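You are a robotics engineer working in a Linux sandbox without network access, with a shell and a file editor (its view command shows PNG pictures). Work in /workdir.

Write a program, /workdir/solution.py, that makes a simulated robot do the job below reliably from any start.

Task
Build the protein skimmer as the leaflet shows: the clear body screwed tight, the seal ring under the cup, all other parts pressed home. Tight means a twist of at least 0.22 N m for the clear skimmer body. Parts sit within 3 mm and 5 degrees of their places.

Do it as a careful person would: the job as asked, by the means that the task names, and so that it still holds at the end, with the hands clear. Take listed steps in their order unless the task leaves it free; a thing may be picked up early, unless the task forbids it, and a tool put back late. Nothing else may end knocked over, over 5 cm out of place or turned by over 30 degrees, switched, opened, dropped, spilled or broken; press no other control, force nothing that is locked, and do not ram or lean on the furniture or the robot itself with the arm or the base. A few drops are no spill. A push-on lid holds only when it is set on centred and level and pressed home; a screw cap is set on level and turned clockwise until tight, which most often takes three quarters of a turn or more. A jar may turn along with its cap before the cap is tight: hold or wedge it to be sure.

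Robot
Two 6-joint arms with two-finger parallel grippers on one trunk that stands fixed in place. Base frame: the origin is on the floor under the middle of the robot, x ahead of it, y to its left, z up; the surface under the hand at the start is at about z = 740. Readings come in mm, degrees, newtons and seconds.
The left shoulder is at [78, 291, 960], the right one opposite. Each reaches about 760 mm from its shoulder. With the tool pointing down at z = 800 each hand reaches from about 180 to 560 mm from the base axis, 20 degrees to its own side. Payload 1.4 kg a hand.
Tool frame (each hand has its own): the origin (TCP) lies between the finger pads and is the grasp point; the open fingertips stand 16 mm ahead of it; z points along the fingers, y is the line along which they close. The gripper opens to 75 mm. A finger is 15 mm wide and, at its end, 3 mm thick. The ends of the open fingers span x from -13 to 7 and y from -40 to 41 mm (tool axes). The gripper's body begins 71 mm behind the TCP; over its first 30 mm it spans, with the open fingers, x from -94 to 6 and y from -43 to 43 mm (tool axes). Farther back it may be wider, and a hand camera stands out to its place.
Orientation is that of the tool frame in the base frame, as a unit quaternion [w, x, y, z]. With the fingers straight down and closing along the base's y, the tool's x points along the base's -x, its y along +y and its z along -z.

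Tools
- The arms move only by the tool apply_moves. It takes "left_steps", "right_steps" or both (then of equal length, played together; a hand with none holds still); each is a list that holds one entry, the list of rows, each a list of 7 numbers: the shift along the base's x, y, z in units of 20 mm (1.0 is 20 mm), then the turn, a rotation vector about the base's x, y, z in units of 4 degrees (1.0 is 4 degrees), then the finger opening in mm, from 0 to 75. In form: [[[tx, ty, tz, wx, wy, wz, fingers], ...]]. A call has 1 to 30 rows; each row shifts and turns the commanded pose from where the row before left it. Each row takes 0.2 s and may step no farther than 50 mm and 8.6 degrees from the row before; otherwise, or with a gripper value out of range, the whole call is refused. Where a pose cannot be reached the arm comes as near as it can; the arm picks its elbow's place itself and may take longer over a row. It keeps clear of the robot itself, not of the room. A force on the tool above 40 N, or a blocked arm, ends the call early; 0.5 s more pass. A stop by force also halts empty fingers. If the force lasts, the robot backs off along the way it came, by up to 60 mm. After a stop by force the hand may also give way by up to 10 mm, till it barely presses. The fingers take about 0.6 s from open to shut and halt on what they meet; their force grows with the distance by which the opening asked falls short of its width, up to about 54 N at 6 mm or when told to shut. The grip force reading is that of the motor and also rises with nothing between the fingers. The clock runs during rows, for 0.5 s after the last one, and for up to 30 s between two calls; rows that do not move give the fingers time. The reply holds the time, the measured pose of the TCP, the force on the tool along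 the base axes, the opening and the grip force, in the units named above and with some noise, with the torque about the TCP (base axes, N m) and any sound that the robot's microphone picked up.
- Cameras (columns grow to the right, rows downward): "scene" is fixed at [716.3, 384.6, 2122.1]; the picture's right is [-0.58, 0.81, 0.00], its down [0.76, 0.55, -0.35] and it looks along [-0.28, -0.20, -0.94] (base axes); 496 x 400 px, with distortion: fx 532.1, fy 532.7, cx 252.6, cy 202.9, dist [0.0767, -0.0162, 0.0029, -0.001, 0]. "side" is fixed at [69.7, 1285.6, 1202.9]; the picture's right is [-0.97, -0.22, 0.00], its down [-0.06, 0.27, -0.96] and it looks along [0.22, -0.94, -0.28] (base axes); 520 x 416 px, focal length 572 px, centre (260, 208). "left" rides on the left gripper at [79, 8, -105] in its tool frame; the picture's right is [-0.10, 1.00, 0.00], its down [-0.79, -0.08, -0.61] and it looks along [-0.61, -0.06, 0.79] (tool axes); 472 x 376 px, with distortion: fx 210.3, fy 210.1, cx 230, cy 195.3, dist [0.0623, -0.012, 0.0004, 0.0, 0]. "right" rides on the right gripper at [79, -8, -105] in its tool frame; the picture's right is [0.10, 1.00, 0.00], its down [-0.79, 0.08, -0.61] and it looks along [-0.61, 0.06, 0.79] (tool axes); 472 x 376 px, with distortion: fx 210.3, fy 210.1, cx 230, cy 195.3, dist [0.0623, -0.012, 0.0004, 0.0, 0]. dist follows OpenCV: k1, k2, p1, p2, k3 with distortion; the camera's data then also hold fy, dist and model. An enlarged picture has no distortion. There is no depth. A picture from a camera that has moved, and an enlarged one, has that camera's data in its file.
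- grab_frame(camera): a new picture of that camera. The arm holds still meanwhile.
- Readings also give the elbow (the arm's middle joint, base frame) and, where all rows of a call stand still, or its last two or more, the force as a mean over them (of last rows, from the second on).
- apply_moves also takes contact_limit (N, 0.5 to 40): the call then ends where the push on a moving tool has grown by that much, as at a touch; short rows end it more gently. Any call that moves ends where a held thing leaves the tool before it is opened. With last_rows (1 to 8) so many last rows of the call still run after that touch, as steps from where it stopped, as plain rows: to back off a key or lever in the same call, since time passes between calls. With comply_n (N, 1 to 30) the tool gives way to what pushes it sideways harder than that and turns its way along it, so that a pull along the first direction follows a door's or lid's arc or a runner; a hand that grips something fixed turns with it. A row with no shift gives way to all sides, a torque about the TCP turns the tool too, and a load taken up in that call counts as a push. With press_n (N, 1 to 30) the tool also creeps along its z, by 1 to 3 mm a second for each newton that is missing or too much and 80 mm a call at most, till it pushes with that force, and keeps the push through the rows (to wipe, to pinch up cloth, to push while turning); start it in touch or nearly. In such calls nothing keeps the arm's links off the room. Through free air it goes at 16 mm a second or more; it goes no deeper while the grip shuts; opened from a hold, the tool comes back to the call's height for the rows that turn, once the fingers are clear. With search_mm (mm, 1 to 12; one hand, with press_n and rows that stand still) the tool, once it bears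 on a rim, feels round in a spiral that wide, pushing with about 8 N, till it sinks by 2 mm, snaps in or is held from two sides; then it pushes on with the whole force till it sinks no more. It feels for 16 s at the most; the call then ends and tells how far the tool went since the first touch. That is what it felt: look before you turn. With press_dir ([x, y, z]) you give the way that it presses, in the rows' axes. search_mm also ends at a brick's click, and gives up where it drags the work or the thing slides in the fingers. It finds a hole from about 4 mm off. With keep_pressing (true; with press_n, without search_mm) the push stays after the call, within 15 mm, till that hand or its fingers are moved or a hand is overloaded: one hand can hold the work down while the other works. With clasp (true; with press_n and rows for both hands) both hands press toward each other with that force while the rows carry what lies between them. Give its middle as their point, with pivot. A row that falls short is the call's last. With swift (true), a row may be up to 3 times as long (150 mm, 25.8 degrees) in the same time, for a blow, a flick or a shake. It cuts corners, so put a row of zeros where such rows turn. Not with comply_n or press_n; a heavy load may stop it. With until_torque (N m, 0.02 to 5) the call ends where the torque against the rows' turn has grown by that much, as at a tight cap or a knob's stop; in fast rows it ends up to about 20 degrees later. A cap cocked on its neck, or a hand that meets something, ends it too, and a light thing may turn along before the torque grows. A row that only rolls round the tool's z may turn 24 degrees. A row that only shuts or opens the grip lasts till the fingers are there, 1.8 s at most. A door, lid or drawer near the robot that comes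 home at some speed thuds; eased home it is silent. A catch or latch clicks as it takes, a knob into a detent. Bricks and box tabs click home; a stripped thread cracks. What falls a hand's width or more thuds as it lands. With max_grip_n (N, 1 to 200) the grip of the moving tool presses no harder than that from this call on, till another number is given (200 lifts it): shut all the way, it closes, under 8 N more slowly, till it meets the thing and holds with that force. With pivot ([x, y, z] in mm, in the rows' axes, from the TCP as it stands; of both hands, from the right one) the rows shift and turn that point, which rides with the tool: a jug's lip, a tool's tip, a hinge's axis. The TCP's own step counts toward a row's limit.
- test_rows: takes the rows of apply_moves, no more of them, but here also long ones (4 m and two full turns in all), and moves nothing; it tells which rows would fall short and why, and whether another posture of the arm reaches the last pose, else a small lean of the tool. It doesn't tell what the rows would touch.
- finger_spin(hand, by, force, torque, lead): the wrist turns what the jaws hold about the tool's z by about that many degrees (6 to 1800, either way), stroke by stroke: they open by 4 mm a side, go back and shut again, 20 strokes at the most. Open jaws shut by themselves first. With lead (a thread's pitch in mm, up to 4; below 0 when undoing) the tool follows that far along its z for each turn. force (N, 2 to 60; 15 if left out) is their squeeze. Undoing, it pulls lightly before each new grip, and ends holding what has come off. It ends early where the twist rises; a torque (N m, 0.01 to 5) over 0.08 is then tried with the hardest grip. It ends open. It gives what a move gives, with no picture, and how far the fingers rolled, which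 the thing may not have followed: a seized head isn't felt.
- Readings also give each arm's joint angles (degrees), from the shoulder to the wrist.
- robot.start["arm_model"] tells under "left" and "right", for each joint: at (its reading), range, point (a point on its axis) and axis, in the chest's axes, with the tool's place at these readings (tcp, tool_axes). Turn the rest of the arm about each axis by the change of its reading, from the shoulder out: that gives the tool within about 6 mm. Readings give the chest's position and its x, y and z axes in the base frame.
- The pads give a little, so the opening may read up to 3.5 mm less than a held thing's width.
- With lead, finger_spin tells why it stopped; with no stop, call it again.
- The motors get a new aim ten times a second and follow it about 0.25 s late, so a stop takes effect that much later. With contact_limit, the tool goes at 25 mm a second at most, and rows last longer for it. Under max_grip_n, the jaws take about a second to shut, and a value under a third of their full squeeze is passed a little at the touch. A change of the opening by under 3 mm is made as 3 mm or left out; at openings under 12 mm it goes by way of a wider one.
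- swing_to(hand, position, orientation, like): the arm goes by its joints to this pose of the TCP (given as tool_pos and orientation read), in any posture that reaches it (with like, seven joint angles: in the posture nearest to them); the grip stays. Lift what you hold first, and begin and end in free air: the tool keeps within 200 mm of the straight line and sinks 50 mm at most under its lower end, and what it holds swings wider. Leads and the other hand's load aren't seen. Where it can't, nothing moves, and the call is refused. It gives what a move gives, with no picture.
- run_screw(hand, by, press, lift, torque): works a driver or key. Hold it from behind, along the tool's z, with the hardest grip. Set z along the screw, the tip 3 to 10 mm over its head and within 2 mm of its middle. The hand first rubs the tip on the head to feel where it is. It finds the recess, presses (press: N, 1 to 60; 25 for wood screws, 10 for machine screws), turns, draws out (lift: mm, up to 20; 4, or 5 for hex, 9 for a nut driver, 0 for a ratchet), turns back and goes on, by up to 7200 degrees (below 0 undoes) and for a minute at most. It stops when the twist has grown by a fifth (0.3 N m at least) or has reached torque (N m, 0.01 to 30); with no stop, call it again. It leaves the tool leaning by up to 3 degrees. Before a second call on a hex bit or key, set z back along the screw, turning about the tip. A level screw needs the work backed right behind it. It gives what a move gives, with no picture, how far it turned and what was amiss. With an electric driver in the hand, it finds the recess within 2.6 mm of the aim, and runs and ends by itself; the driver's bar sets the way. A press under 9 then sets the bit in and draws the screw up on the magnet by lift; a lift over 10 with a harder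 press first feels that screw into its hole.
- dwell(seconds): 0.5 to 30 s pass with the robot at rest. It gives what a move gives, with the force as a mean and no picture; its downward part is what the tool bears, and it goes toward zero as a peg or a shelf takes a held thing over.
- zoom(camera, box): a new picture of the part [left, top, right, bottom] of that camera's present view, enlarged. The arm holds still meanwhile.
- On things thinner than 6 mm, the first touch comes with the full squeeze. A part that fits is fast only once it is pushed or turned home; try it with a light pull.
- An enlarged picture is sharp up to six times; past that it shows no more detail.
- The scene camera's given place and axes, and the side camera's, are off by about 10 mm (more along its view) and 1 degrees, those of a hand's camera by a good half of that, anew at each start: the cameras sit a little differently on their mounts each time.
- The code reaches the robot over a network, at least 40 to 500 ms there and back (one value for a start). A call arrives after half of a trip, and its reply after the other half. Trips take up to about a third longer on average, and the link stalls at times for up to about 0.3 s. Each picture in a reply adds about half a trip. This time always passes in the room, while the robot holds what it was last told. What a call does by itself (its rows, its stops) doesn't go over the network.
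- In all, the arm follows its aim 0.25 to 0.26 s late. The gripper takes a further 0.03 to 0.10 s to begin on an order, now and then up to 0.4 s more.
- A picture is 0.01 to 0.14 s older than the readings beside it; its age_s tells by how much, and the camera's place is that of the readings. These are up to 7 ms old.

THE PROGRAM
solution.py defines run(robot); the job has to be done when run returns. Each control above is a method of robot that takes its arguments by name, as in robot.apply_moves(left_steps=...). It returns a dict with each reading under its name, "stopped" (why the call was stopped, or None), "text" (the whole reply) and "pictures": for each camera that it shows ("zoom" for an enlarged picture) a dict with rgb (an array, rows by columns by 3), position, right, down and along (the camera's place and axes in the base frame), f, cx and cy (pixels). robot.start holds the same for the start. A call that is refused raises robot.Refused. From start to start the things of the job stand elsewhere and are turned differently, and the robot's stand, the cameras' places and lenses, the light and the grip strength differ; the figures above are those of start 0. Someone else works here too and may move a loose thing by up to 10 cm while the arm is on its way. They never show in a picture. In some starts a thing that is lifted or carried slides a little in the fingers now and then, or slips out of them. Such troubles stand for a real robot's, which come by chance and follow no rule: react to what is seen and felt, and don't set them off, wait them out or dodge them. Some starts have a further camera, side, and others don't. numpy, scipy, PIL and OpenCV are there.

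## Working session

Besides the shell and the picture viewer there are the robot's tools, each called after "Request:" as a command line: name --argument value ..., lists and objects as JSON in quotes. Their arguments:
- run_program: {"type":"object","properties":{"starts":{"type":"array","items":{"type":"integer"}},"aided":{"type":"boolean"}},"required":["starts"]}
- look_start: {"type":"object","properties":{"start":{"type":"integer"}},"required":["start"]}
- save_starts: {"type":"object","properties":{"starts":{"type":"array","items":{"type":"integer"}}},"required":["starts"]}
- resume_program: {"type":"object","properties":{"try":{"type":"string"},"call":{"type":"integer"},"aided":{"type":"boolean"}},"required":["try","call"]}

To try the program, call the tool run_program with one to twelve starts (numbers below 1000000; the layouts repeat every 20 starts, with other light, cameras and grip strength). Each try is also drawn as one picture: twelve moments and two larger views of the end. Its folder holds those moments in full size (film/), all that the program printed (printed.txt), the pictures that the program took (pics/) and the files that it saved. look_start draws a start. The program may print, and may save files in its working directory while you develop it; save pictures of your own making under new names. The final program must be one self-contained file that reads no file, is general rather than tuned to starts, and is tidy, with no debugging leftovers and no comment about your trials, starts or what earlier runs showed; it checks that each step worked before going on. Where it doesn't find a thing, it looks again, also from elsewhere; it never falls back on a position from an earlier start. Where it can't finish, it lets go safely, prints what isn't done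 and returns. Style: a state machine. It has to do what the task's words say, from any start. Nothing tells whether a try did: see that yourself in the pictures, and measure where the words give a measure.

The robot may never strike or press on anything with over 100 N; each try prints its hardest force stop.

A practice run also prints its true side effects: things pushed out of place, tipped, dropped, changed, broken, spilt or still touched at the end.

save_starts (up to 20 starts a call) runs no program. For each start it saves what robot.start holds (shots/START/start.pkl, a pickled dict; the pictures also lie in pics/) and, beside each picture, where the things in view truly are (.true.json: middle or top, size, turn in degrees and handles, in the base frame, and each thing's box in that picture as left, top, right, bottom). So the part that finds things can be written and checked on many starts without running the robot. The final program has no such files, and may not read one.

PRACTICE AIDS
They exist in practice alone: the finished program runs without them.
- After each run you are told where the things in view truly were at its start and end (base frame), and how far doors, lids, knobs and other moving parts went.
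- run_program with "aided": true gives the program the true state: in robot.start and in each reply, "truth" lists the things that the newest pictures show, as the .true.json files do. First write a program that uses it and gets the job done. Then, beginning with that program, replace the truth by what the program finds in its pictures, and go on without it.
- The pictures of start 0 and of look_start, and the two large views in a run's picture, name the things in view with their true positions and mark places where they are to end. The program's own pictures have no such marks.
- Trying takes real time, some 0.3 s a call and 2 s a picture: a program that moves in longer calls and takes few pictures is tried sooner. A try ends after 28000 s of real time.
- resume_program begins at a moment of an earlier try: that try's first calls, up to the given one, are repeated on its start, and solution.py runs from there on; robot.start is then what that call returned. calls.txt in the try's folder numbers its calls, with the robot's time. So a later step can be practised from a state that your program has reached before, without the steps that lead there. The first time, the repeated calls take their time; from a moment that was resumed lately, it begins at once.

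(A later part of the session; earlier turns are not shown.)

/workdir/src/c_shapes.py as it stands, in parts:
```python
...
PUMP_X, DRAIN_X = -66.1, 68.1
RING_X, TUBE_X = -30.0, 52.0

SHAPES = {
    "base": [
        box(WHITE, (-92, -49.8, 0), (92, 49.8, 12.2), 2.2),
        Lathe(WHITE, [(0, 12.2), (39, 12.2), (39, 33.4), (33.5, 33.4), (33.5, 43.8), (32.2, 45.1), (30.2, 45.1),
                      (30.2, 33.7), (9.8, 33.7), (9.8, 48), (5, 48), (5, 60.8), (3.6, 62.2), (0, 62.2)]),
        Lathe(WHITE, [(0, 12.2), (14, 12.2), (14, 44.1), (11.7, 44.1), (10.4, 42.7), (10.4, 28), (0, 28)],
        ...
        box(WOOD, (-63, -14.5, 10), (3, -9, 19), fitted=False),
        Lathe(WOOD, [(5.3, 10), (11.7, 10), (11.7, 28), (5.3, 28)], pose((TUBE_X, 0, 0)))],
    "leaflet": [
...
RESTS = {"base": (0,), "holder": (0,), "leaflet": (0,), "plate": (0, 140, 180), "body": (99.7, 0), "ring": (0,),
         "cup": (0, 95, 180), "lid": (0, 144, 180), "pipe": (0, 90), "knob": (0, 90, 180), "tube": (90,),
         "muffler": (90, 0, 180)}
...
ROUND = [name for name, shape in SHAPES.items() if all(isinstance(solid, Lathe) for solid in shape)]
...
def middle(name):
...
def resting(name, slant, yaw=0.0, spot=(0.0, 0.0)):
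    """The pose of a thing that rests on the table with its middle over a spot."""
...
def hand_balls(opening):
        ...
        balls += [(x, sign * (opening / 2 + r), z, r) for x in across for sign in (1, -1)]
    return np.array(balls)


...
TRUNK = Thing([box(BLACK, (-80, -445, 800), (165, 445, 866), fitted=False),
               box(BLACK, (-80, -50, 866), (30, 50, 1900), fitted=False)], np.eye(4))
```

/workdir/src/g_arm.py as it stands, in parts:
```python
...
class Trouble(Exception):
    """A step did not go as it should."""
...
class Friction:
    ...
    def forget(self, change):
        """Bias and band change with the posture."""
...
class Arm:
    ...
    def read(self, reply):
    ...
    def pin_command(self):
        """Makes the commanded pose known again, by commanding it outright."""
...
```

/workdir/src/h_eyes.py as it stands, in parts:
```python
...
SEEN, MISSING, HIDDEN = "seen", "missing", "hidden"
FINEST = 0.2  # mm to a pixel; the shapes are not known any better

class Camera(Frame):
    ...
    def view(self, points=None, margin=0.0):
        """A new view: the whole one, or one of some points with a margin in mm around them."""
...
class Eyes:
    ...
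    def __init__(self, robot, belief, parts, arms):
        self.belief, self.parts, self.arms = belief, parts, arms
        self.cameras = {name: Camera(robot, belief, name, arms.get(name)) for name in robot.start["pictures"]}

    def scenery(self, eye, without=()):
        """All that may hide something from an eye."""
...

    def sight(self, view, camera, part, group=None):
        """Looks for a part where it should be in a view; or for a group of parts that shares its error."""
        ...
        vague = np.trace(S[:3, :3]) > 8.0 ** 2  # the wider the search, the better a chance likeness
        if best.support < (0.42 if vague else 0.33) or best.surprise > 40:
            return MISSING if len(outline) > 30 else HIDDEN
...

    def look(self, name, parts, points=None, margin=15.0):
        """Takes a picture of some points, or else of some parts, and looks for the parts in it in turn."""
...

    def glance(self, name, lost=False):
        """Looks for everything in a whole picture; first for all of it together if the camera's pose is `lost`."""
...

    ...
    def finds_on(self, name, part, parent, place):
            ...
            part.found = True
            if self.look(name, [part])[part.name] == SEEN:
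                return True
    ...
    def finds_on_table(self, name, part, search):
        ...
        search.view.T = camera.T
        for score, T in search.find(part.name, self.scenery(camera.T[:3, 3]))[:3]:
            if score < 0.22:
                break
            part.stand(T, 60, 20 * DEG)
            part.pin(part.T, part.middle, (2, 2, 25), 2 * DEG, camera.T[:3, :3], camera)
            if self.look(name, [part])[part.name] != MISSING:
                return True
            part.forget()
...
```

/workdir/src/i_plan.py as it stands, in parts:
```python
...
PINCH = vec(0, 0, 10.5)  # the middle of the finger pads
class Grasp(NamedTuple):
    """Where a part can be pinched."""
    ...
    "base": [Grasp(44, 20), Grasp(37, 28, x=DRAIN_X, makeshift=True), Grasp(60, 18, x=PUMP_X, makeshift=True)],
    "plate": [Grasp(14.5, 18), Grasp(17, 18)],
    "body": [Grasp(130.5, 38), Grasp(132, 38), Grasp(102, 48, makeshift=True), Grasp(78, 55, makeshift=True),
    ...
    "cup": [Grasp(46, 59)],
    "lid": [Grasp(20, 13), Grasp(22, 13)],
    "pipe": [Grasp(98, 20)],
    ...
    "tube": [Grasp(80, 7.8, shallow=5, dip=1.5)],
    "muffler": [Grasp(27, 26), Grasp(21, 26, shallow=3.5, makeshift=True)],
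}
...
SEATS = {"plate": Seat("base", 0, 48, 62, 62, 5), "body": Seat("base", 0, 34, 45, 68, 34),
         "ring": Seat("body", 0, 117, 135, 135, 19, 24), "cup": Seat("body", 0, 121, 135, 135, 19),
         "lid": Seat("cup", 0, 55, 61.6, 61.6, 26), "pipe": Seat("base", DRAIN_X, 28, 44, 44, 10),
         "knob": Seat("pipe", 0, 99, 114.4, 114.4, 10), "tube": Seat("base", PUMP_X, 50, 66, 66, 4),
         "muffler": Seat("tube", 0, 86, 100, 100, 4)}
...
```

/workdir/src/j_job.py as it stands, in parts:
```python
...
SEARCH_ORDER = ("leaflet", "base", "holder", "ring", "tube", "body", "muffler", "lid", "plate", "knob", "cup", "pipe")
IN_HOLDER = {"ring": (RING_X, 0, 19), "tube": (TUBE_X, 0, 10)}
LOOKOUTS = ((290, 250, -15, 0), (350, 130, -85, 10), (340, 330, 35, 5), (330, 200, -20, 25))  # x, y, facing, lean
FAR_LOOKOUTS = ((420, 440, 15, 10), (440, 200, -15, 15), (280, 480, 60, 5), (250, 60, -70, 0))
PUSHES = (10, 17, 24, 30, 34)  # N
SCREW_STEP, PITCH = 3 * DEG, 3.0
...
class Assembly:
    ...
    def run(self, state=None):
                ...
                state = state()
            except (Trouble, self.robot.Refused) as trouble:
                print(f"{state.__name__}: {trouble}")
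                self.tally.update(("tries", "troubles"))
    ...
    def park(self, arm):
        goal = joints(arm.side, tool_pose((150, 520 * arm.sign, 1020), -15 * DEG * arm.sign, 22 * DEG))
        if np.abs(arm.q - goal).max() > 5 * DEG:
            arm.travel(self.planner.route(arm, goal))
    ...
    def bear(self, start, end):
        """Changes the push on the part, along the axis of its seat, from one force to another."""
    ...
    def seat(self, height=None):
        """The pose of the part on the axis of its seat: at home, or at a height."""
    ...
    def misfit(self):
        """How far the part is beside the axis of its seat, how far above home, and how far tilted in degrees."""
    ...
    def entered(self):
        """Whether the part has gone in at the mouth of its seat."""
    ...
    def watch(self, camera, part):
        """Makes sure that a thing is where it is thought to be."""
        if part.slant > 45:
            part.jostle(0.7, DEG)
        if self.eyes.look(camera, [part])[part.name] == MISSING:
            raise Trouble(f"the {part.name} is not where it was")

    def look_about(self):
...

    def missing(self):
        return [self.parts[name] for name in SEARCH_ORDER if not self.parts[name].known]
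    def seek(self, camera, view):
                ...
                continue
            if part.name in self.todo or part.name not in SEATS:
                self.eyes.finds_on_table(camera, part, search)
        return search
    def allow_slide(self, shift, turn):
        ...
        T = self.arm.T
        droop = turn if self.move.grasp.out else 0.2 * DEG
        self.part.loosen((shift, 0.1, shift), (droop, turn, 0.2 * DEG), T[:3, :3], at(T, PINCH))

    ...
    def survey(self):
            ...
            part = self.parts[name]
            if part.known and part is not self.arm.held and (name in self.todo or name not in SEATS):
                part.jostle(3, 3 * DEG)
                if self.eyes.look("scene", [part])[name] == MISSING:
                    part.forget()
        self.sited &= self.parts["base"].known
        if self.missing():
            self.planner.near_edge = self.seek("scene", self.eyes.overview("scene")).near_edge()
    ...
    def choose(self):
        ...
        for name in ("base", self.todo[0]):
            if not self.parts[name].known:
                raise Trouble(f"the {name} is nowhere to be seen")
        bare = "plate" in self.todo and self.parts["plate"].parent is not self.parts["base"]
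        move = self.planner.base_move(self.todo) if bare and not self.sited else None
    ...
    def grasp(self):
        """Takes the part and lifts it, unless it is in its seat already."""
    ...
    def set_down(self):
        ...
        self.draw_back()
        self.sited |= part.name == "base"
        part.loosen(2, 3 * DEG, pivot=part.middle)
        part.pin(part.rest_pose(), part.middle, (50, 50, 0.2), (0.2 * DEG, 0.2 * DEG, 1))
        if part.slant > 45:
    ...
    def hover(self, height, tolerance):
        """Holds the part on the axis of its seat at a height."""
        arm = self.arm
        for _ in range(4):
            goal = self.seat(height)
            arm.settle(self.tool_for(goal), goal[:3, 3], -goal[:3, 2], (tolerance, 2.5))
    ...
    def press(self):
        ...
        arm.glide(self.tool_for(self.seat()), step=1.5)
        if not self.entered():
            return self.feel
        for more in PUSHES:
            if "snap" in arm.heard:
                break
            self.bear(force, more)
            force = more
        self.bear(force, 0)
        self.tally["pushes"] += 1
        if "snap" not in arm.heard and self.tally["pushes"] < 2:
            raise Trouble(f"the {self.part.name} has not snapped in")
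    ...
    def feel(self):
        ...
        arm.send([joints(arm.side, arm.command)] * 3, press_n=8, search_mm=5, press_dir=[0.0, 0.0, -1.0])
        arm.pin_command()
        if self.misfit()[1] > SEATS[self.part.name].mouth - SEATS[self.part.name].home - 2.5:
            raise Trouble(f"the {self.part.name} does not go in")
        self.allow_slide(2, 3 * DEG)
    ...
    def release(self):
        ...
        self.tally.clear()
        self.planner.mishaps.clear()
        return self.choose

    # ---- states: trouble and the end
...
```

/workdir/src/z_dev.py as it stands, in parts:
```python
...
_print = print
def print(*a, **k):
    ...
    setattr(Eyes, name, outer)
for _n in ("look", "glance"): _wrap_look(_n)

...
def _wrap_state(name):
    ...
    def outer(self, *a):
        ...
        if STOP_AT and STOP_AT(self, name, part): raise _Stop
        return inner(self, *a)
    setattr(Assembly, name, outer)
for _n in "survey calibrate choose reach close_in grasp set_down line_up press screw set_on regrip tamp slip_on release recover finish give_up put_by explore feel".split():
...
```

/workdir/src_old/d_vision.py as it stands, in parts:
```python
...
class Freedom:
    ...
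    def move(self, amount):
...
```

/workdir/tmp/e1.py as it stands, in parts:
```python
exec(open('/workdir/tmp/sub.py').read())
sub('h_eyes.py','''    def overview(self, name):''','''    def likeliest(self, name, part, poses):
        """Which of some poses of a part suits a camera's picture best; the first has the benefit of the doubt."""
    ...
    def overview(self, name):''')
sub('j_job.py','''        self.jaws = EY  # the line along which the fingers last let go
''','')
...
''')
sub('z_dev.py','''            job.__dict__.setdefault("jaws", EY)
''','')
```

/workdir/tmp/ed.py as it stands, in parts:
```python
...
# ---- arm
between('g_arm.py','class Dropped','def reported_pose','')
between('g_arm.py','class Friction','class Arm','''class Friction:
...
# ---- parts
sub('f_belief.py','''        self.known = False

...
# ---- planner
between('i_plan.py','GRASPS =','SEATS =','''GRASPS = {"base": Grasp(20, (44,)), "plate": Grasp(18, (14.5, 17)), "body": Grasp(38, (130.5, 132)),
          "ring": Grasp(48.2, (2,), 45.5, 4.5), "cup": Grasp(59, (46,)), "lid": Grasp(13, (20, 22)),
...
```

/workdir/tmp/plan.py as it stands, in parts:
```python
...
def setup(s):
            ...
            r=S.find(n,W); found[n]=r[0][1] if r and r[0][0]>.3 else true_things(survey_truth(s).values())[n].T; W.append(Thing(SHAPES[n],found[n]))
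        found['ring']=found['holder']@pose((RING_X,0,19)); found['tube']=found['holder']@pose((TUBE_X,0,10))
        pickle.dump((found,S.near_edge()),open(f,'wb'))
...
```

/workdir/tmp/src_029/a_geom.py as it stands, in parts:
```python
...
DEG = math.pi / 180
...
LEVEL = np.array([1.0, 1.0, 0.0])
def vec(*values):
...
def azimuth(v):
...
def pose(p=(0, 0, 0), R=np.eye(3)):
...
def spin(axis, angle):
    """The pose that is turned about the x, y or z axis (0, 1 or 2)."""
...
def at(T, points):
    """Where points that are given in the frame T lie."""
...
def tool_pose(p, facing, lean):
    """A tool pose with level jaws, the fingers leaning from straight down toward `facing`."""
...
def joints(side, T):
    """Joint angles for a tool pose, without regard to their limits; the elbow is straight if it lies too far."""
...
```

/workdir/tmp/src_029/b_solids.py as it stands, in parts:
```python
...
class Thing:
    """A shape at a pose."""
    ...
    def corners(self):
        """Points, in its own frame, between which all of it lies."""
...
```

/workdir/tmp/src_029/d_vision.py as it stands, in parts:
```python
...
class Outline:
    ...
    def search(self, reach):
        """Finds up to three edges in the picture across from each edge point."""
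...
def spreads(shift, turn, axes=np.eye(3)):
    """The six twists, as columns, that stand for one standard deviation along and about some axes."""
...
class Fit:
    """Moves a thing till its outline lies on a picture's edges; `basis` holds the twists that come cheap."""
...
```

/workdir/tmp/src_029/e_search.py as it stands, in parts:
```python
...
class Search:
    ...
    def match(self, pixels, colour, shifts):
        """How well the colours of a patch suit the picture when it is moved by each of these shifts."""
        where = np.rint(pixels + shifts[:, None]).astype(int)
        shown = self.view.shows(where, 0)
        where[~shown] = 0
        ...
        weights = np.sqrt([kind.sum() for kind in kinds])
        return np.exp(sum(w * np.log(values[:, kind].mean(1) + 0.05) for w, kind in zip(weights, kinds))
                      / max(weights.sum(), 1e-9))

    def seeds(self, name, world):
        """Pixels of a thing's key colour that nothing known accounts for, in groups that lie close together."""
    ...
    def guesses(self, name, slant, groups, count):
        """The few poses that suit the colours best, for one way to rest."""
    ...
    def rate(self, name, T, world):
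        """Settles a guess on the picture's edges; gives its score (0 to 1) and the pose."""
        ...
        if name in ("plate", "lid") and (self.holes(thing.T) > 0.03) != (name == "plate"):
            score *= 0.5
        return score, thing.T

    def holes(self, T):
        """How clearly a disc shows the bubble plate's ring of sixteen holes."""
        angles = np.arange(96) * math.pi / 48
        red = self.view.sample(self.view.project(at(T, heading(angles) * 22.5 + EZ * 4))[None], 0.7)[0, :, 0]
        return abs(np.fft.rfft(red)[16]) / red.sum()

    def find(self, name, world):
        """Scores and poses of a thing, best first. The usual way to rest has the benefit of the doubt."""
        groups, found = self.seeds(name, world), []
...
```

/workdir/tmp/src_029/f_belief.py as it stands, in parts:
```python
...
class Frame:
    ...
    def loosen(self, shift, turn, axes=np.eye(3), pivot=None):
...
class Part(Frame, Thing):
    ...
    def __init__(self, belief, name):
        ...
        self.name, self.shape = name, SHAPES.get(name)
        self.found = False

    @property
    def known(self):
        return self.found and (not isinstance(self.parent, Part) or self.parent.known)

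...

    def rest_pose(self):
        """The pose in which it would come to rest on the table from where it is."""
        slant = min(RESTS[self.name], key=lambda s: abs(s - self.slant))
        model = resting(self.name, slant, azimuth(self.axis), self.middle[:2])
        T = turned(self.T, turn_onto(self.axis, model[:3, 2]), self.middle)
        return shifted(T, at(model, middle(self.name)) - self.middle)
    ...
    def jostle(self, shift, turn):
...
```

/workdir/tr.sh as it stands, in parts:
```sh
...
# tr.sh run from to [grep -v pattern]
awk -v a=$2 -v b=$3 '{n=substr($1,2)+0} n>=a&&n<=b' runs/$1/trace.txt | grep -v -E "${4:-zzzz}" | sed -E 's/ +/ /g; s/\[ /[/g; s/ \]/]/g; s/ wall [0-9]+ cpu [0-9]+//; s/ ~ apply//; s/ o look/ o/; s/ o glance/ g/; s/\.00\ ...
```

View /workdir/tmp/a.png

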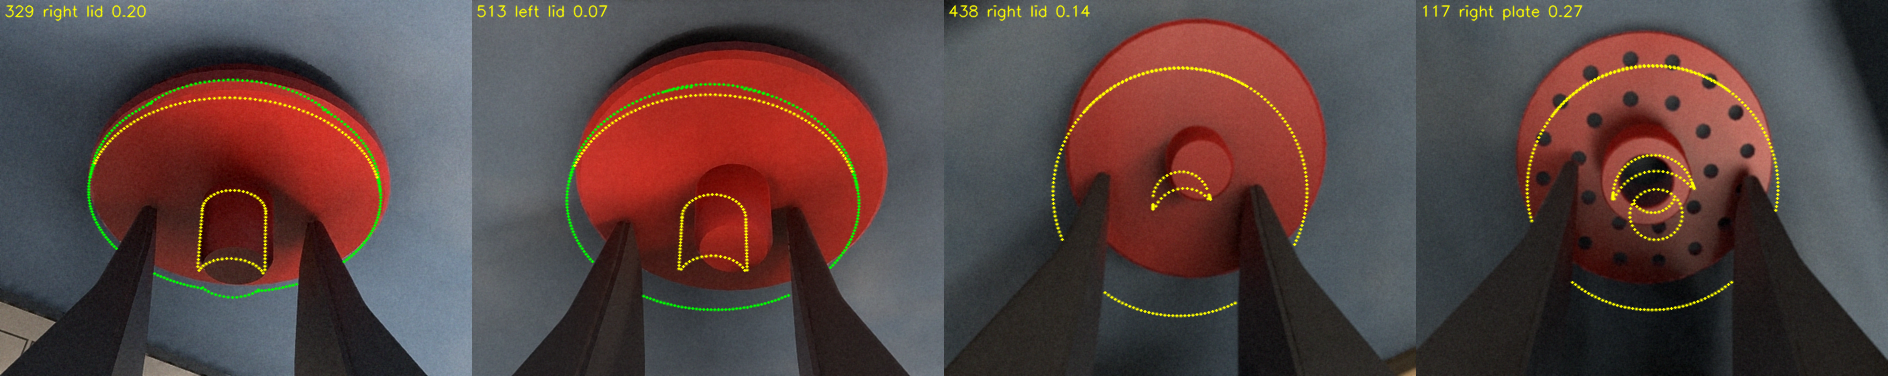

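```bash
cd /workdir && X="o scene (leaflet|holder|ring|tube|muffler|knob|cup|lid|plate|body)"; ./tr.sh 036_start25 60 128 "$X"; echo; ./tr.sh 036_start29 484 492 "$X"; echo; ./tr.sh 036_start30 494 519 "$X"
```

```text
[60] l 8 [439.3 156.2 816.8] F [1.9 -1.4 1.5] M [0 0.08 0.01] w 37 0 
[61] o left base 0.92/0/568/0.6
[62] l 8 [440.3 154.9 796.8] F [-0.7 1 0.9] M [-0.01 0.02 -0.01] w 37 0 
[62] == close_in base left 
[63] l 8 [440.7 156.2 791.4] F [1.3 -1.2 1.5] M [-0.02 0.08 0.05] w 37 0.10 
[64] o left base 0.94/0/525/0.5
[64] truth [441, 159, 773] 0 -76 [740, 806] base [441, 159, 773] -76 0
[64] == grasp base left 
[65] l 2 [440 156.1 791] F [-0.1 -1.1 1.2] M [-0.03 0.09 -0.01] w 19.20 58.10 
[66] l 8 [442.2 155.5 825.7] F [1.3 -0.8 -10.5] M [-0.12 -0.09 0.04] w 19.20 57.80 
[67] o left fingers 0.86/1/119/0.7; base 0.93/0/392/0.4
[67] truth [444, 157, 805] 0 -76 [772, 838] base [444, 157, 805] -76 0
[67] == set_down base left 
[68] l 11 [329 92.9 822.7] F [4.5 -2.5 -7.6] M [-0.05 -0.04 -0.05] w 19.20 58.30 
[69] o left fingers 0.82/1/118/0.6; base 0.92/0/391/0.1
[70] g left base 0.91/0/371/0.1; pipe!missing 0/0/55/0.0; holder 0.91/1/48/3.6; lid 0.94/0/67/0.8; plate 0.87/1/32/1.1; knob 0.92/0/50/0.6; ring 0.84/0/79/0.3; 
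[71] o scene pipe!missing 0/0/158/0.0
[71] set_down: the pipe is not where it was
[71] truth [332, 99, 802] 0 -15 [769, 835] base [332, 99, 802] -15 0
[71] == recover base left 
[72] l 7 [332.4 90.8 860] F [0.4 -0.6 -8.4] M [-0.15 -0.09 -0.02] w 19.20 57.50 
[72] truth [336, 97, 839] 0 -15 [805, 872] base [336, 97, 839] -15 0
[72] == survey base left 
[73] l 22 [151.9 522.7 1019.2] F [2 4.9 -5.2] M [0.03 0.11 -0.02] w 19.20 58.10 
[74] o scene leaflet 0.96/1/264/5.7
[75] o scene holder 0.72/0/243/0.6
[76] o scene ring 0.84/1/243/4.4
[77] o scene tube 0.73/0/101/0.3
[78] o scene body 0.84/0/287/0.8
[79] o scene muffler 0.92/0/156/1.3
[80] o scene lid 1/0/133/4.2
[81] o scene plate 0.99/0/150/2.5
[82] o scene knob 0.85/0/91/1.8
[83] o scene cup 0.96/0/220/2.0
[84] o scene pipe!missing 0/0/158/1.8
[94] o scene pipe!missing 0.27/5/101/4.5
[95] o scene pipe!missing 0.27/0/88/1.2
[95] truth [162, 511, 995] 23 -27 [926, 1063] base [162, 511, 995] -27 23
[95] == explore base left 
[96] g side 
[97] l 11 [291.5 246.7 996.7] F [-2.3 0.6 -7.8] M [-0.09 -0.06 -0.09] w 19.20 58.10 
[98] g left base!missing 0.24/1/371/0.4; holder 0.88/0/69/2.4; tube 0.90/0/32/0.2; lid 1/0/40/0.4; plate 0.95/0/49/0.6; ring 0.55/0/41/0.1; muffler 0.84/0/54/0.3; knob 0.91/0/34/0.1
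[100] o left pipe 0.76/0/114/0.5
[101] l 11 [150.3 525 1019.8] F [1.5 1.3 -6.9] M [0.06 0.08 0.03] w 19.20 57.50 
[101] truth [161, 514, 995] 23 -27 [927, 1064] base [161, 514, 995] -27 23
[101] == choose base left 
[101] truth [161, 514, 995] 23 -27 [927, 1064] base [161, 514, 995] -27 23
[101] == put_by base left 
[101] truth [161, 514, 995] 23 -27 [927, 1064] base [161, 514, 995] -27 23
[101] == set_down base left 
[102] l 23 [364.2 168.1 828.1] F [-1.5 0.2 -5.2] M [-0.06 -0.02 -0.03] w 19 57.90 
[103] o left fingers 0.87/0/117/0.4; base!missing 0.17/1/393/1.2
[104] o left fingers 0.86/0/117/0.4; base!missing 0.18/2/370/5.6
[105] g left base!missing 0.20/2/368/5.8; pipe 0.93/0/34/1.1; holder 0.84/0/56/0.7; lid 0.97/1/60/1.0; ring 0.77/0/66/0.4; knob 0.84/0/24/0.2; 
[106] l 8 [365.6 170.1 804.5] F [2.3 -0.1 -3.1] M [-0.02 0.02 -0.09] w 19 58.30 
[107] l 8 [359.9 171.9 800.3] F [1.2 1.3 -3.3] M [-0.04 0 -0.07] w 19 57.80 
[108] l 8 [356.5 171.9 799.6] F [0.9 -0.1 -3.7] M [0.07 0.04 -0.08] w 19 58.10 
[109] l 6 [359.5 172.7 795.6] F [1.7 -0.9 0.3] M [-0.09 -0.03 -0.14] w 18.80 58 
[110] l 2 [359.3 173 795.3] F [-1.5 1.7 1.4] M [-0.14 -0.01 -0.22] w 18.80 58.40 
[111] l 2 [360.6 173.1 795.6] F [0.1 -1.1 0.4] M [-0.01 -0.02 0.02] w 36.80 0.10 
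[112] l 8 [354.7 174 838.6] F [0.4 0.8 -1.3] M [-0.04 -0.04 0.04] w 36.80 0.20 
[113] o left base!missing 0.20/0/574/0.8
[113] set_down: the base is not where it was
[113] truth [361, 178, 773] 0 -20 [740, 806] base [361, 178, 773] -20 0
[113] == recover base left 
[114] l 2 [354.7 174 838.5] F [-0.2 0.3 -2.2] M [-0.02 -0.03 0.03] w 36.80 0 
[115] l 8 [350.5 174.1 882] F [0 0.5 -2.5] M [-0.04 -0.03 -0.02] w 36.80 0 
[115] truth [361, 178, 773] 0 -20 [740, 806] base [361, 178, 773] -20 0
[115] == survey base left 
[116] l 13 [148.4 519.4 1019.1] F [1.3 1.9 0.9] M [0.03 0.05 0.07] w 36.80 0 
[117] o scene leaflet 0.96/1/264/5.7
[118] o scene base!missing 0.21/5/818/9.2
[119] o scene holder 0.73/0/246/0.9
[120] o scene ring 0.78/0/253/3.6
[121] o scene tube 0.75/0/101/0.3
[122] o scene body 0.85/0/287/0.7
[123] o scene muffler 0.92/0/156/1.5
[124] o scene lid 1/0/133/4.2
[125] o scene plate 0.98/0/150/3.1
[126] o scene knob 0.85/0/91/1.7
[127] o scene cup 0.97/0/222/2.4
[128] o scene pipe 0.72/0/62/1.2

[484] o right knob 0.91/1/230/1.0
[485] r 8 [200.7 23.8 794.2] F [-0.9 -0.4 0.5] M [-0.03 -0.01 -0.01] w 44.90 0 
[486] r 8 [201.6 26.9 799.5] F [-0.5 -0.5 1] M [0 0.01 0.03] w 44.90 0 
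[487] o right knob 0.94/1/228/0.8
[488] r 8 [201.4 26.6 795.4] F [1 -0.2 1.4] M [-0.02 0.01 0.01] w 44.90 0 ["right hand out of reach, approached as far as the arm can: row 3 (row 3: the arm would meet the robot's body; short by 3.0 m
[488] reach: the right arm was stopped: out of reach
[488] truth [196, 15, 754] 0 -162 [740, 767] base [285, -35, 773] 60 0
[488] == recover knob right [124.13 -127.06 0.13]
[489] ~ swing r 0 [203.5 26.5 797.5] F [1.9 4.2 -0.1] M [-0.03 -0.03 -0.02] w 44.90 0.20 
[490] r 2 [203.4 26.7 797.3] F [0.7 0.6 -0.8] M [-0.04 -0.04 0] w 44.90 0.20 
[491] r 8 [210.4 30.9 843.1] F [-1.7 0.4 -1.8] M [0.01 -0.04 0] w 44.90 0 
[491] truth [196, 15, 754] 0 -162 [740, 767] base [285, -35, 773] 60 0
[491] == survey knob right [124.13 -127.06 0.13]
[492] r 28 [149.8 -523.2 1022.9] F [1.6 -0.9 -0.3] M [-0.06 0.03 -0.07] w 44.90 0.10 

[494] o left cup 0.73/2/253/0.7; lid 0.89/2/132/1.2
[495] r 8 [354 -28.7 989] F [-0.2 -0.3 1.4] M [0 0.01 0.03] w 12 55.10  m [5.62 11.16 0.68]
[496] r 8 [359.2 -32 989.3] F [-0.1 -0.7 0.6] M [0.03 -0.02 0.02] w 12 54.60  m [0.7 11.47 0.08]
[497] o right base 0.99/1/88/1.2; cup 0.51/3/47/1.6; lid 1/0/216/0.1
[498] o left cup 0.70/2/255/0.8; lid 0.92/4/302/0.2
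[499] r 8 [357.5 -31.5 988.3] F [-0.4 -1.1 0.8] M [0.05 0.03 0.04] w 12 54.50  m [0.63 10.02 0.46]
[500] r 8 [357.5 -31.7 988.5] F [0 0.1 0.4] M [0.01 0.04 0] w 12 55  m [0.99 10.14 0.24]
[501] r 8 [357.7 -30 989.2] F [3 1.6 2.6] M [-0.03 0.04 -0.04] w 12 54.60  m [0.74 10.81 0.16]
[502] o right base 1/1/88/0.9; lid 0.99/1/216/0.1
[503] o left cup 0.68/1/249/0.6; lid 0.89/5/306/0.5
[504] r 8 [356.9 -31.1 988.2] F [0.4 -0.1 1.8] M [0.01 0.01 0.05] w 12 54.90  m [1.05 9.64 0.18]
[505] r 8 [358.8 -31.8 988.7] F [-0.3 -1.1 1.1] M [0.04 -0.01 0.04] w 12 55  m [1.14 10.13 0.08]
[506] r 8 [358.5 -31.7 988.3] F [-0.6 -0.5 0] M [0.01 0.05 -0.01] w 12 54.90  m [0.72 9.76 0.26]
[507] o right base 0.98/0/88/0.5; cup 0.56/1/38/0.3; lid 1/0/213/0.1
[508] o left cup 0.69/1/249/0.5; lid 0.84/2/301/0.5
[509] r 8 [356.3 -31.2 989.5] F [-0.1 -0.6 0.9] M [0.02 -0.02 0] w 12 54.30  m [1.41 11.08 0.13]
[510] r 8 [356.6 -30.9 989.6] F [-1 -0.8 0.5] M [0.03 -0.03 0.08] w 12 55.30  m [1.05 11.17 0.05]
[511] r 8 [357.6 -30.2 987.6] F [-2.7 -1.2 -1.2] M [0.01 0 0.03] w 12 54.90  m [0.67 9.21 0.51]
[512] o right base 1/0/86/0.5; lid 0.99/1/213/0.1
[513] o left cup 0.69/1/243/0.3; lid 0.86/2/301/0.5
[513] truth [357, -29, 972] 1 144 [958, 986] base [357, -29, 773] 75 0
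[513] == press lid right [0.69 9.23 0.47]
[514] r 7 [357.6 -30.1 984.7] F [0 -0.8 -0.3] M [0 -0.03 0.02] w 12 55.40  m [0.92 6.25 0.69]
[514] truth [357, -28, 969] 0 144 [956, 982] base [357, -29, 773] 75 0
[514] == feel lid right [0.92 6.25 0.69]
[515] r 1 [357.2 -31.5 986.5] F [-6.3 -2.7 -2.8] M [0.01 -0.01 -0.01] w 12 54.80  m [0.69 8.15 0.23]
[516] r 3 [357.6 -33.1 979.1] F [2 -1.6 9.4] M [-0.22 0.1 0.05] w 12.50 54.80  m [0.39 1.32 5.29]
[517] ~ swing r 0 [358.2 -31.4 983.4] F [-5.9 -2.4 -2.4] M [0.07 0.01 0] w 12.50 55  m [2.31 5.65 5.61]
[517] feel: the lid does not go in
[517] truth [358, -29, 969] 5 143 [952, 985] base [357, -29, 773] 75 0
[517] == recover lid right [2.31 5.65 5.61]
[518] r 7 [362.8 -31.1 1030.4] F [-2.1 -0.3 -1.8] M [0.06 -0.02 -0.01] w 12.50 54.80 
[518] truth [362, -27, 1016] 6 143 [999, 1032] base [357, -29, 773] 75 0
[518] == survey lid right [6.44 52.64 6.12]
[519] l 26 [146.4 518.9 1020.5] F [0.4 2 1.7] M [0.02 0.02 0.03] w 74.90 0.20 
```

```bash
cd /workdir && cp -r src tmp/src_036 && cat > tmp/e.py <<'E'
exec(open('/workdir/tmp/sub.py').read())
# shapes
sub('c_shapes.py','''RING_X, TUBE_X = -30.0, 52.0
''','''IN_HOLDER = {"ring": (-30, 0, 19), "tube": (52, 0, 10)}
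''')
sub('c_shapes.py','pose((TUBE_X, 0, 0))','pose(IN_HOLDER["tube"] * LEVEL)')
sub('c_shapes.py','(30, 50, 1900)','(30, 50, 1300)')
sub('c_shapes.py','''    return np.array(balls)
''','''    return np.array(balls + [(-102, sign * (opening / 2 + 14), -63, 6.5) for sign in (1, -1)])
''')
sub('j_job.py','''IN_HOLDER = {"ring": (RING_X, 0, 19), "tube": (TUBE_X, 0, 10)}
''','')
# search
sub('e_search.py','''        where = np.rint(pixels + shifts[:, None]).astype(int)
''','''        if not len(pixels):
            return np.zeros(len(shifts))
        where = np.rint(pixels + shifts[:, None]).astype(int)
''')
sub('e_search.py','''        return np.exp(sum(w * np.log(values[:, kind].mean(1) + 0.05) for w, kind in zip(weights, kinds))
                      / max(weights.sum(), 1e-9))
''','''        return np.exp(np.average([np.log(values[:, kind].mean(1) + 0.05) for kind in kinds], 0, weights))
''')
sub('e_search.py','''            score *= 0.5
        return score, thing.T
''','''            score *= 0.5
        if name == "holder":  # only what it carries tells its ends apart
            return score, max(thing.T, thing.T @ spin(2, math.pi), key=lambda T: self.cargo(T, world))
        return score, thing.T

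    def cargo(self, T, world):
        """How clearly the ring and the tube show in a holder at T."""
        world = world + [Thing(SHAPES["holder"], T)]
        return sum(Fit(self.view, Thing(SHAPES[name], T @ pose(place)), world, spreads(1.5, 2 * DEG),
                       at(T, vec(*place))).support for name, place in IN_HOLDER.items())
''')
between('e_search.py','    def find(self, name, world):',None,'''    def find(self, name, world, odds):
        """Scores and poses of a thing, best first, given the odds of each way to rest."""
        groups, found = self.seeds(name, world), []
        for slant, weight in odds.items():
            for T in self.guesses(name, slant, groups, 6 if weight == 1 else 3):
                score, T = self.rate(name, T, world)
                if score > 0.22:
                    found.append((score * weight, T))
        return sorted(found, key=lambda rated: -rated[0])
''')
# belief
sub('f_belief.py','''        self.found = False

    @property
    def known(self):''','''        self.found = False
        self.rest = RESTS.get(name, (0,))[0]  # the slant at which it last stood or lay; None after a fall

    @property
    def known(self):''')
sub('f_belief.py','''    def rest_pose(self):
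        """The pose in which it would come to rest on the table from where it is."""
        slant = min(RESTS[self.name], key=lambda s: abs(s - self.slant))
        model = resting(self.name, slant, azimuth(self.axis), self.middle[:2])
''','''    def odds(self):
        """How likely each way to rest is."""
        expected, other = (RESTS[self.name][0], 0.8) if self.rest is None else (self.rest, 0.5)
        return {slant: 1.0 if slant == expected else other for slant in RESTS[self.name]}

    def nearest_rest(self):
        return min(RESTS[self.name], key=lambda slant: abs(slant - self.slant))

    def rest_pose(self):
        """The pose in which it would come to rest on the table from where it is."""
        model = resting(self.name, self.nearest_rest(), azimuth(self.axis), self.middle[:2])
''')
sub('g_arm.py','''        part.forget()
        raise Trouble(f"the {part.name} has slipped''','''        part.forget()
        part.rest = None
        raise Trouble(f"the {part.name} has slipped''')
# eyes
sub('h_eyes.py','''FINEST = 0.2''','''CONVINCING = 0.6  # the share of its outline that a thing must show to count as found
FINEST = 0.2''')
sub('h_eyes.py','''        self.belief, self.parts, self.arms = belief, parts, arms
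''','''        self.belief, self.parts, self.arms = belief, parts, arms
        self.demand = CONVINCING
''')
sub('h_eyes.py','def sight(self, view, camera, part, group=None):','def sight(self, view, camera, part, group=None, least=0.0):')
sub('h_eyes.py','best.support < (0.42 if vague else 0.33) or','best.support < max(least, 0.42 if vague else 0.33) or')
sub('h_eyes.py','''    def glance(self, name, lost=False):''','''    def examine(self, name, part):
        """Like a look at one part, but harder to satisfy."""
        camera = self.cameras[name]
        return self.sight(camera.view(at(part.T, part.corners()), 15.0), camera, part, least=self.demand)

    def glance(self, name, lost=False):''')
sub('h_eyes.py','''            if self.look(name, [part])[part.name] == SEEN:''','''            if self.examine(name, part) == SEEN:''')
sub('h_eyes.py','''        for score, T in search.find(part.name, self.scenery(camera.T[:3, 3]))[:3]:
            if score < 0.22:
                break
''','''        for _, T in search.find(part.name, self.scenery(camera.T[:3, 3]), part.odds())[:3]:
''')
sub('h_eyes.py','''            if self.look(name, [part])[part.name] != MISSING:
                return True''','''            if self.examine(name, part) == SEEN:
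                return True''')
# plan
sub('i_plan.py','"plate": [Grasp(14.5, 18), Grasp(17, 18)]','"plate": [Grasp(17, 18), Grasp(18.5, 18)]')
sub('i_plan.py','"lid": [Grasp(20, 13), Grasp(22, 13)]','"lid": [Grasp(22.5, 13), Grasp(24, 13)]')
sub('i_plan.py','"muffler": [Grasp(27, 26), ','"muffler": [Grasp(27, 26, shallow=3), ')
# job
sub('j_job.py','PUSHES = (10, 17, 24, 30, 34)','PUSHES = (5, 11, 17, 24, 30, 34)')
sub('j_job.py','''            except (Trouble, self.robot.Refused) as trouble:
                print(f"{state.__name__}: {trouble}")''','''            except Exception as trouble:  # whatever it is, the hands must end up safe
                print(f"{state.__name__}: {trouble}")''')
sub('j_job.py','''        goal = joints(arm.side, tool_pose((150, 520 * arm.sign, 1020), -15 * DEG * arm.sign, 22 * DEG))
''','''        x, lean = (340, 0) if arm.held else (150, 22)  # a load stays over the table
        goal = joints(arm.side, tool_pose((x, 520 * arm.sign, 1020), -15 * DEG * arm.sign, lean * DEG))
''')
sub('j_job.py','''        """Makes sure that a thing is where it is thought to be."""
        if part.slant > 45:
            part.jostle(0.7, DEG)
        if self.eyes.look(camera, [part])[part.name] == MISSING:
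            raise Trouble(f"the {part.name} is not where it was")
''','''        """Makes sure that a thing is where it is thought to be, or has only been nudged."""
        if part.slant > 45:
            part.jostle(0.7, DEG)
        if self.eyes.look(camera, [part])[part.name] == MISSING:
            if self.loose(part):
                part.jostle(5, 4 * DEG)
            if self.eyes.look(camera, [part])[part.name] == MISSING:
                raise Trouble(f"the {part.name} is not where it was")
''')
sub('j_job.py','''    def missing(self):''','''    def loose(self, part):
        return part is not self.arm.held and (part.name in self.todo or part.name not in SEATS)

    def missing(self):''')
sub('j_job.py','''            if part.name in self.todo or part.name not in SEATS:
                self.eyes.finds_on_table''','''            if self.loose(part):
                self.eyes.finds_on_table''')
sub('j_job.py','''            if part.known and part is not self.arm.held and (name in self.todo or name not in SEATS):
                part.jostle(3, 3 * DEG)
                if self.eyes.look("scene", [part])[name] == MISSING:
''','''            if part.known and self.loose(part):
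                part.jostle(3, 3 * DEG)
                if self.eyes.examine("scene", part) == MISSING:
''')
sub('j_job.py','''        droop = turn if self.move.grasp.out else 0.2 * DEG
        self.part.loosen((shift, 0.1, shift), (droop, turn, 0.2 * DEG), T[:3, :3], at(T, PINCH))''','''        droop, roll = (turn if free else 0.2 * DEG for free in (self.move.grasp.out, self.part.name not in ROUND))
        self.part.loosen((shift, 0.1, shift), (droop, turn, roll), T[:3, :3], at(T, PINCH))''')
sub('j_job.py','''            if not self.parts[name].known:
                raise Trouble(f"the {name} is nowhere''','''            if not self.parts[name].known:
                self.eyes.demand -= 0.1
                raise Trouble(f"the {name} is nowhere''')
sub('j_job.py','''        self.planner.mishaps.clear()
''','''        self.planner.mishaps.clear()
        self.eyes.demand = CONVINCING
''')
sub('j_job.py','''        self.sited |= part.name == "base"
''','''        self.sited |= part.name == "base"
        part.rest = part.nearest_rest()
''')
sub('j_job.py','''        if not self.entered():
            return self.feel
        for more in PUSHES:
            if "snap" in arm.heard:
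                break
            self.bear(force, more)
            force = more
''','''        for more in PUSHES:
            if "snap" in arm.heard:
                break
            if force and not self.entered():
                return self.feel
            self.bear(force, more)
            force = more
''')
sub('j_job.py','''        arm = self.arm
        self.bear(0, 0)
''','''        arm, seat = self.arm, SEATS[self.part.name]
        self.bear(0, 0)
''')
sub('j_job.py','''        arm.pin_command()
        if self.misfit()[1] > SEATS[self.part.name].mouth - SEATS[self.part.name].home - 2.5:
''','''        depth = seat.mouth - seat.home - self.misfit()[1]
        arm.pin_command()
        if depth < 2.5:
''')
sub('z_dev.py','for _n in ("look", "glance")','for _n in ("look", "glance", "examine")')
sub('z_dev.py','''        return inner(self, *a)
    setattr(Assembly''','''        try: return inner(self, *a)
        except Exception as e:
            if not isinstance(e, Trouble): _print(traceback.format_exc())
            raise
    setattr(Assembly''')
E
python3 tmp/e.py && grep -n "LEVEL =" src/*.py; grep -n "RING_X\|TUBE_X" src/*.py tmp/plan.py; sed -i 's/ o look\/ o\//&/; s/s\/ o glance\/ g\//s\/ o glance\/ g\/; s\/ o examine\/ x\//' tr.sh; cat tr.sh | tail -1 | cut -c1-300
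sed -i "s/found\['ring'\]=found\['holder'\]@pose((RING_X,0,19)); found\['tube'\]=found\['holder'\]@pose((TUBE_X,0,10))/pass/" tmp/plan.py
```

```text
src/a_geom.py:28:LEVEL = np.array([1.0, 1.0, 0.0])
tmp/plan.py:11:        found['ring']=found['holder']@pose((RING_X,0,19)); found['tube']=found['holder']@pose((TUBE_X,0,10))
awk -v a=$2 -v b=$3 '{n=substr($1,2)+0} n>=a&&n<=b' runs/$1/trace.txt | grep -v -E "${4:-zzzz}" | sed -E 's/ +/ /g; s/\[ /[/g; s/ \]/]/g; s/ wall [0-9]+ cpu [0-9]+//; s/ ~ apply//; s/ o look/ o/; s/ o glance/ g/; s/ o examine/ x/; s/\.00\b//g; s/ t[0-9]+ / /; s/[a-z]+-(; |$)//g; s/\.([],]| )/\1/g; s
```

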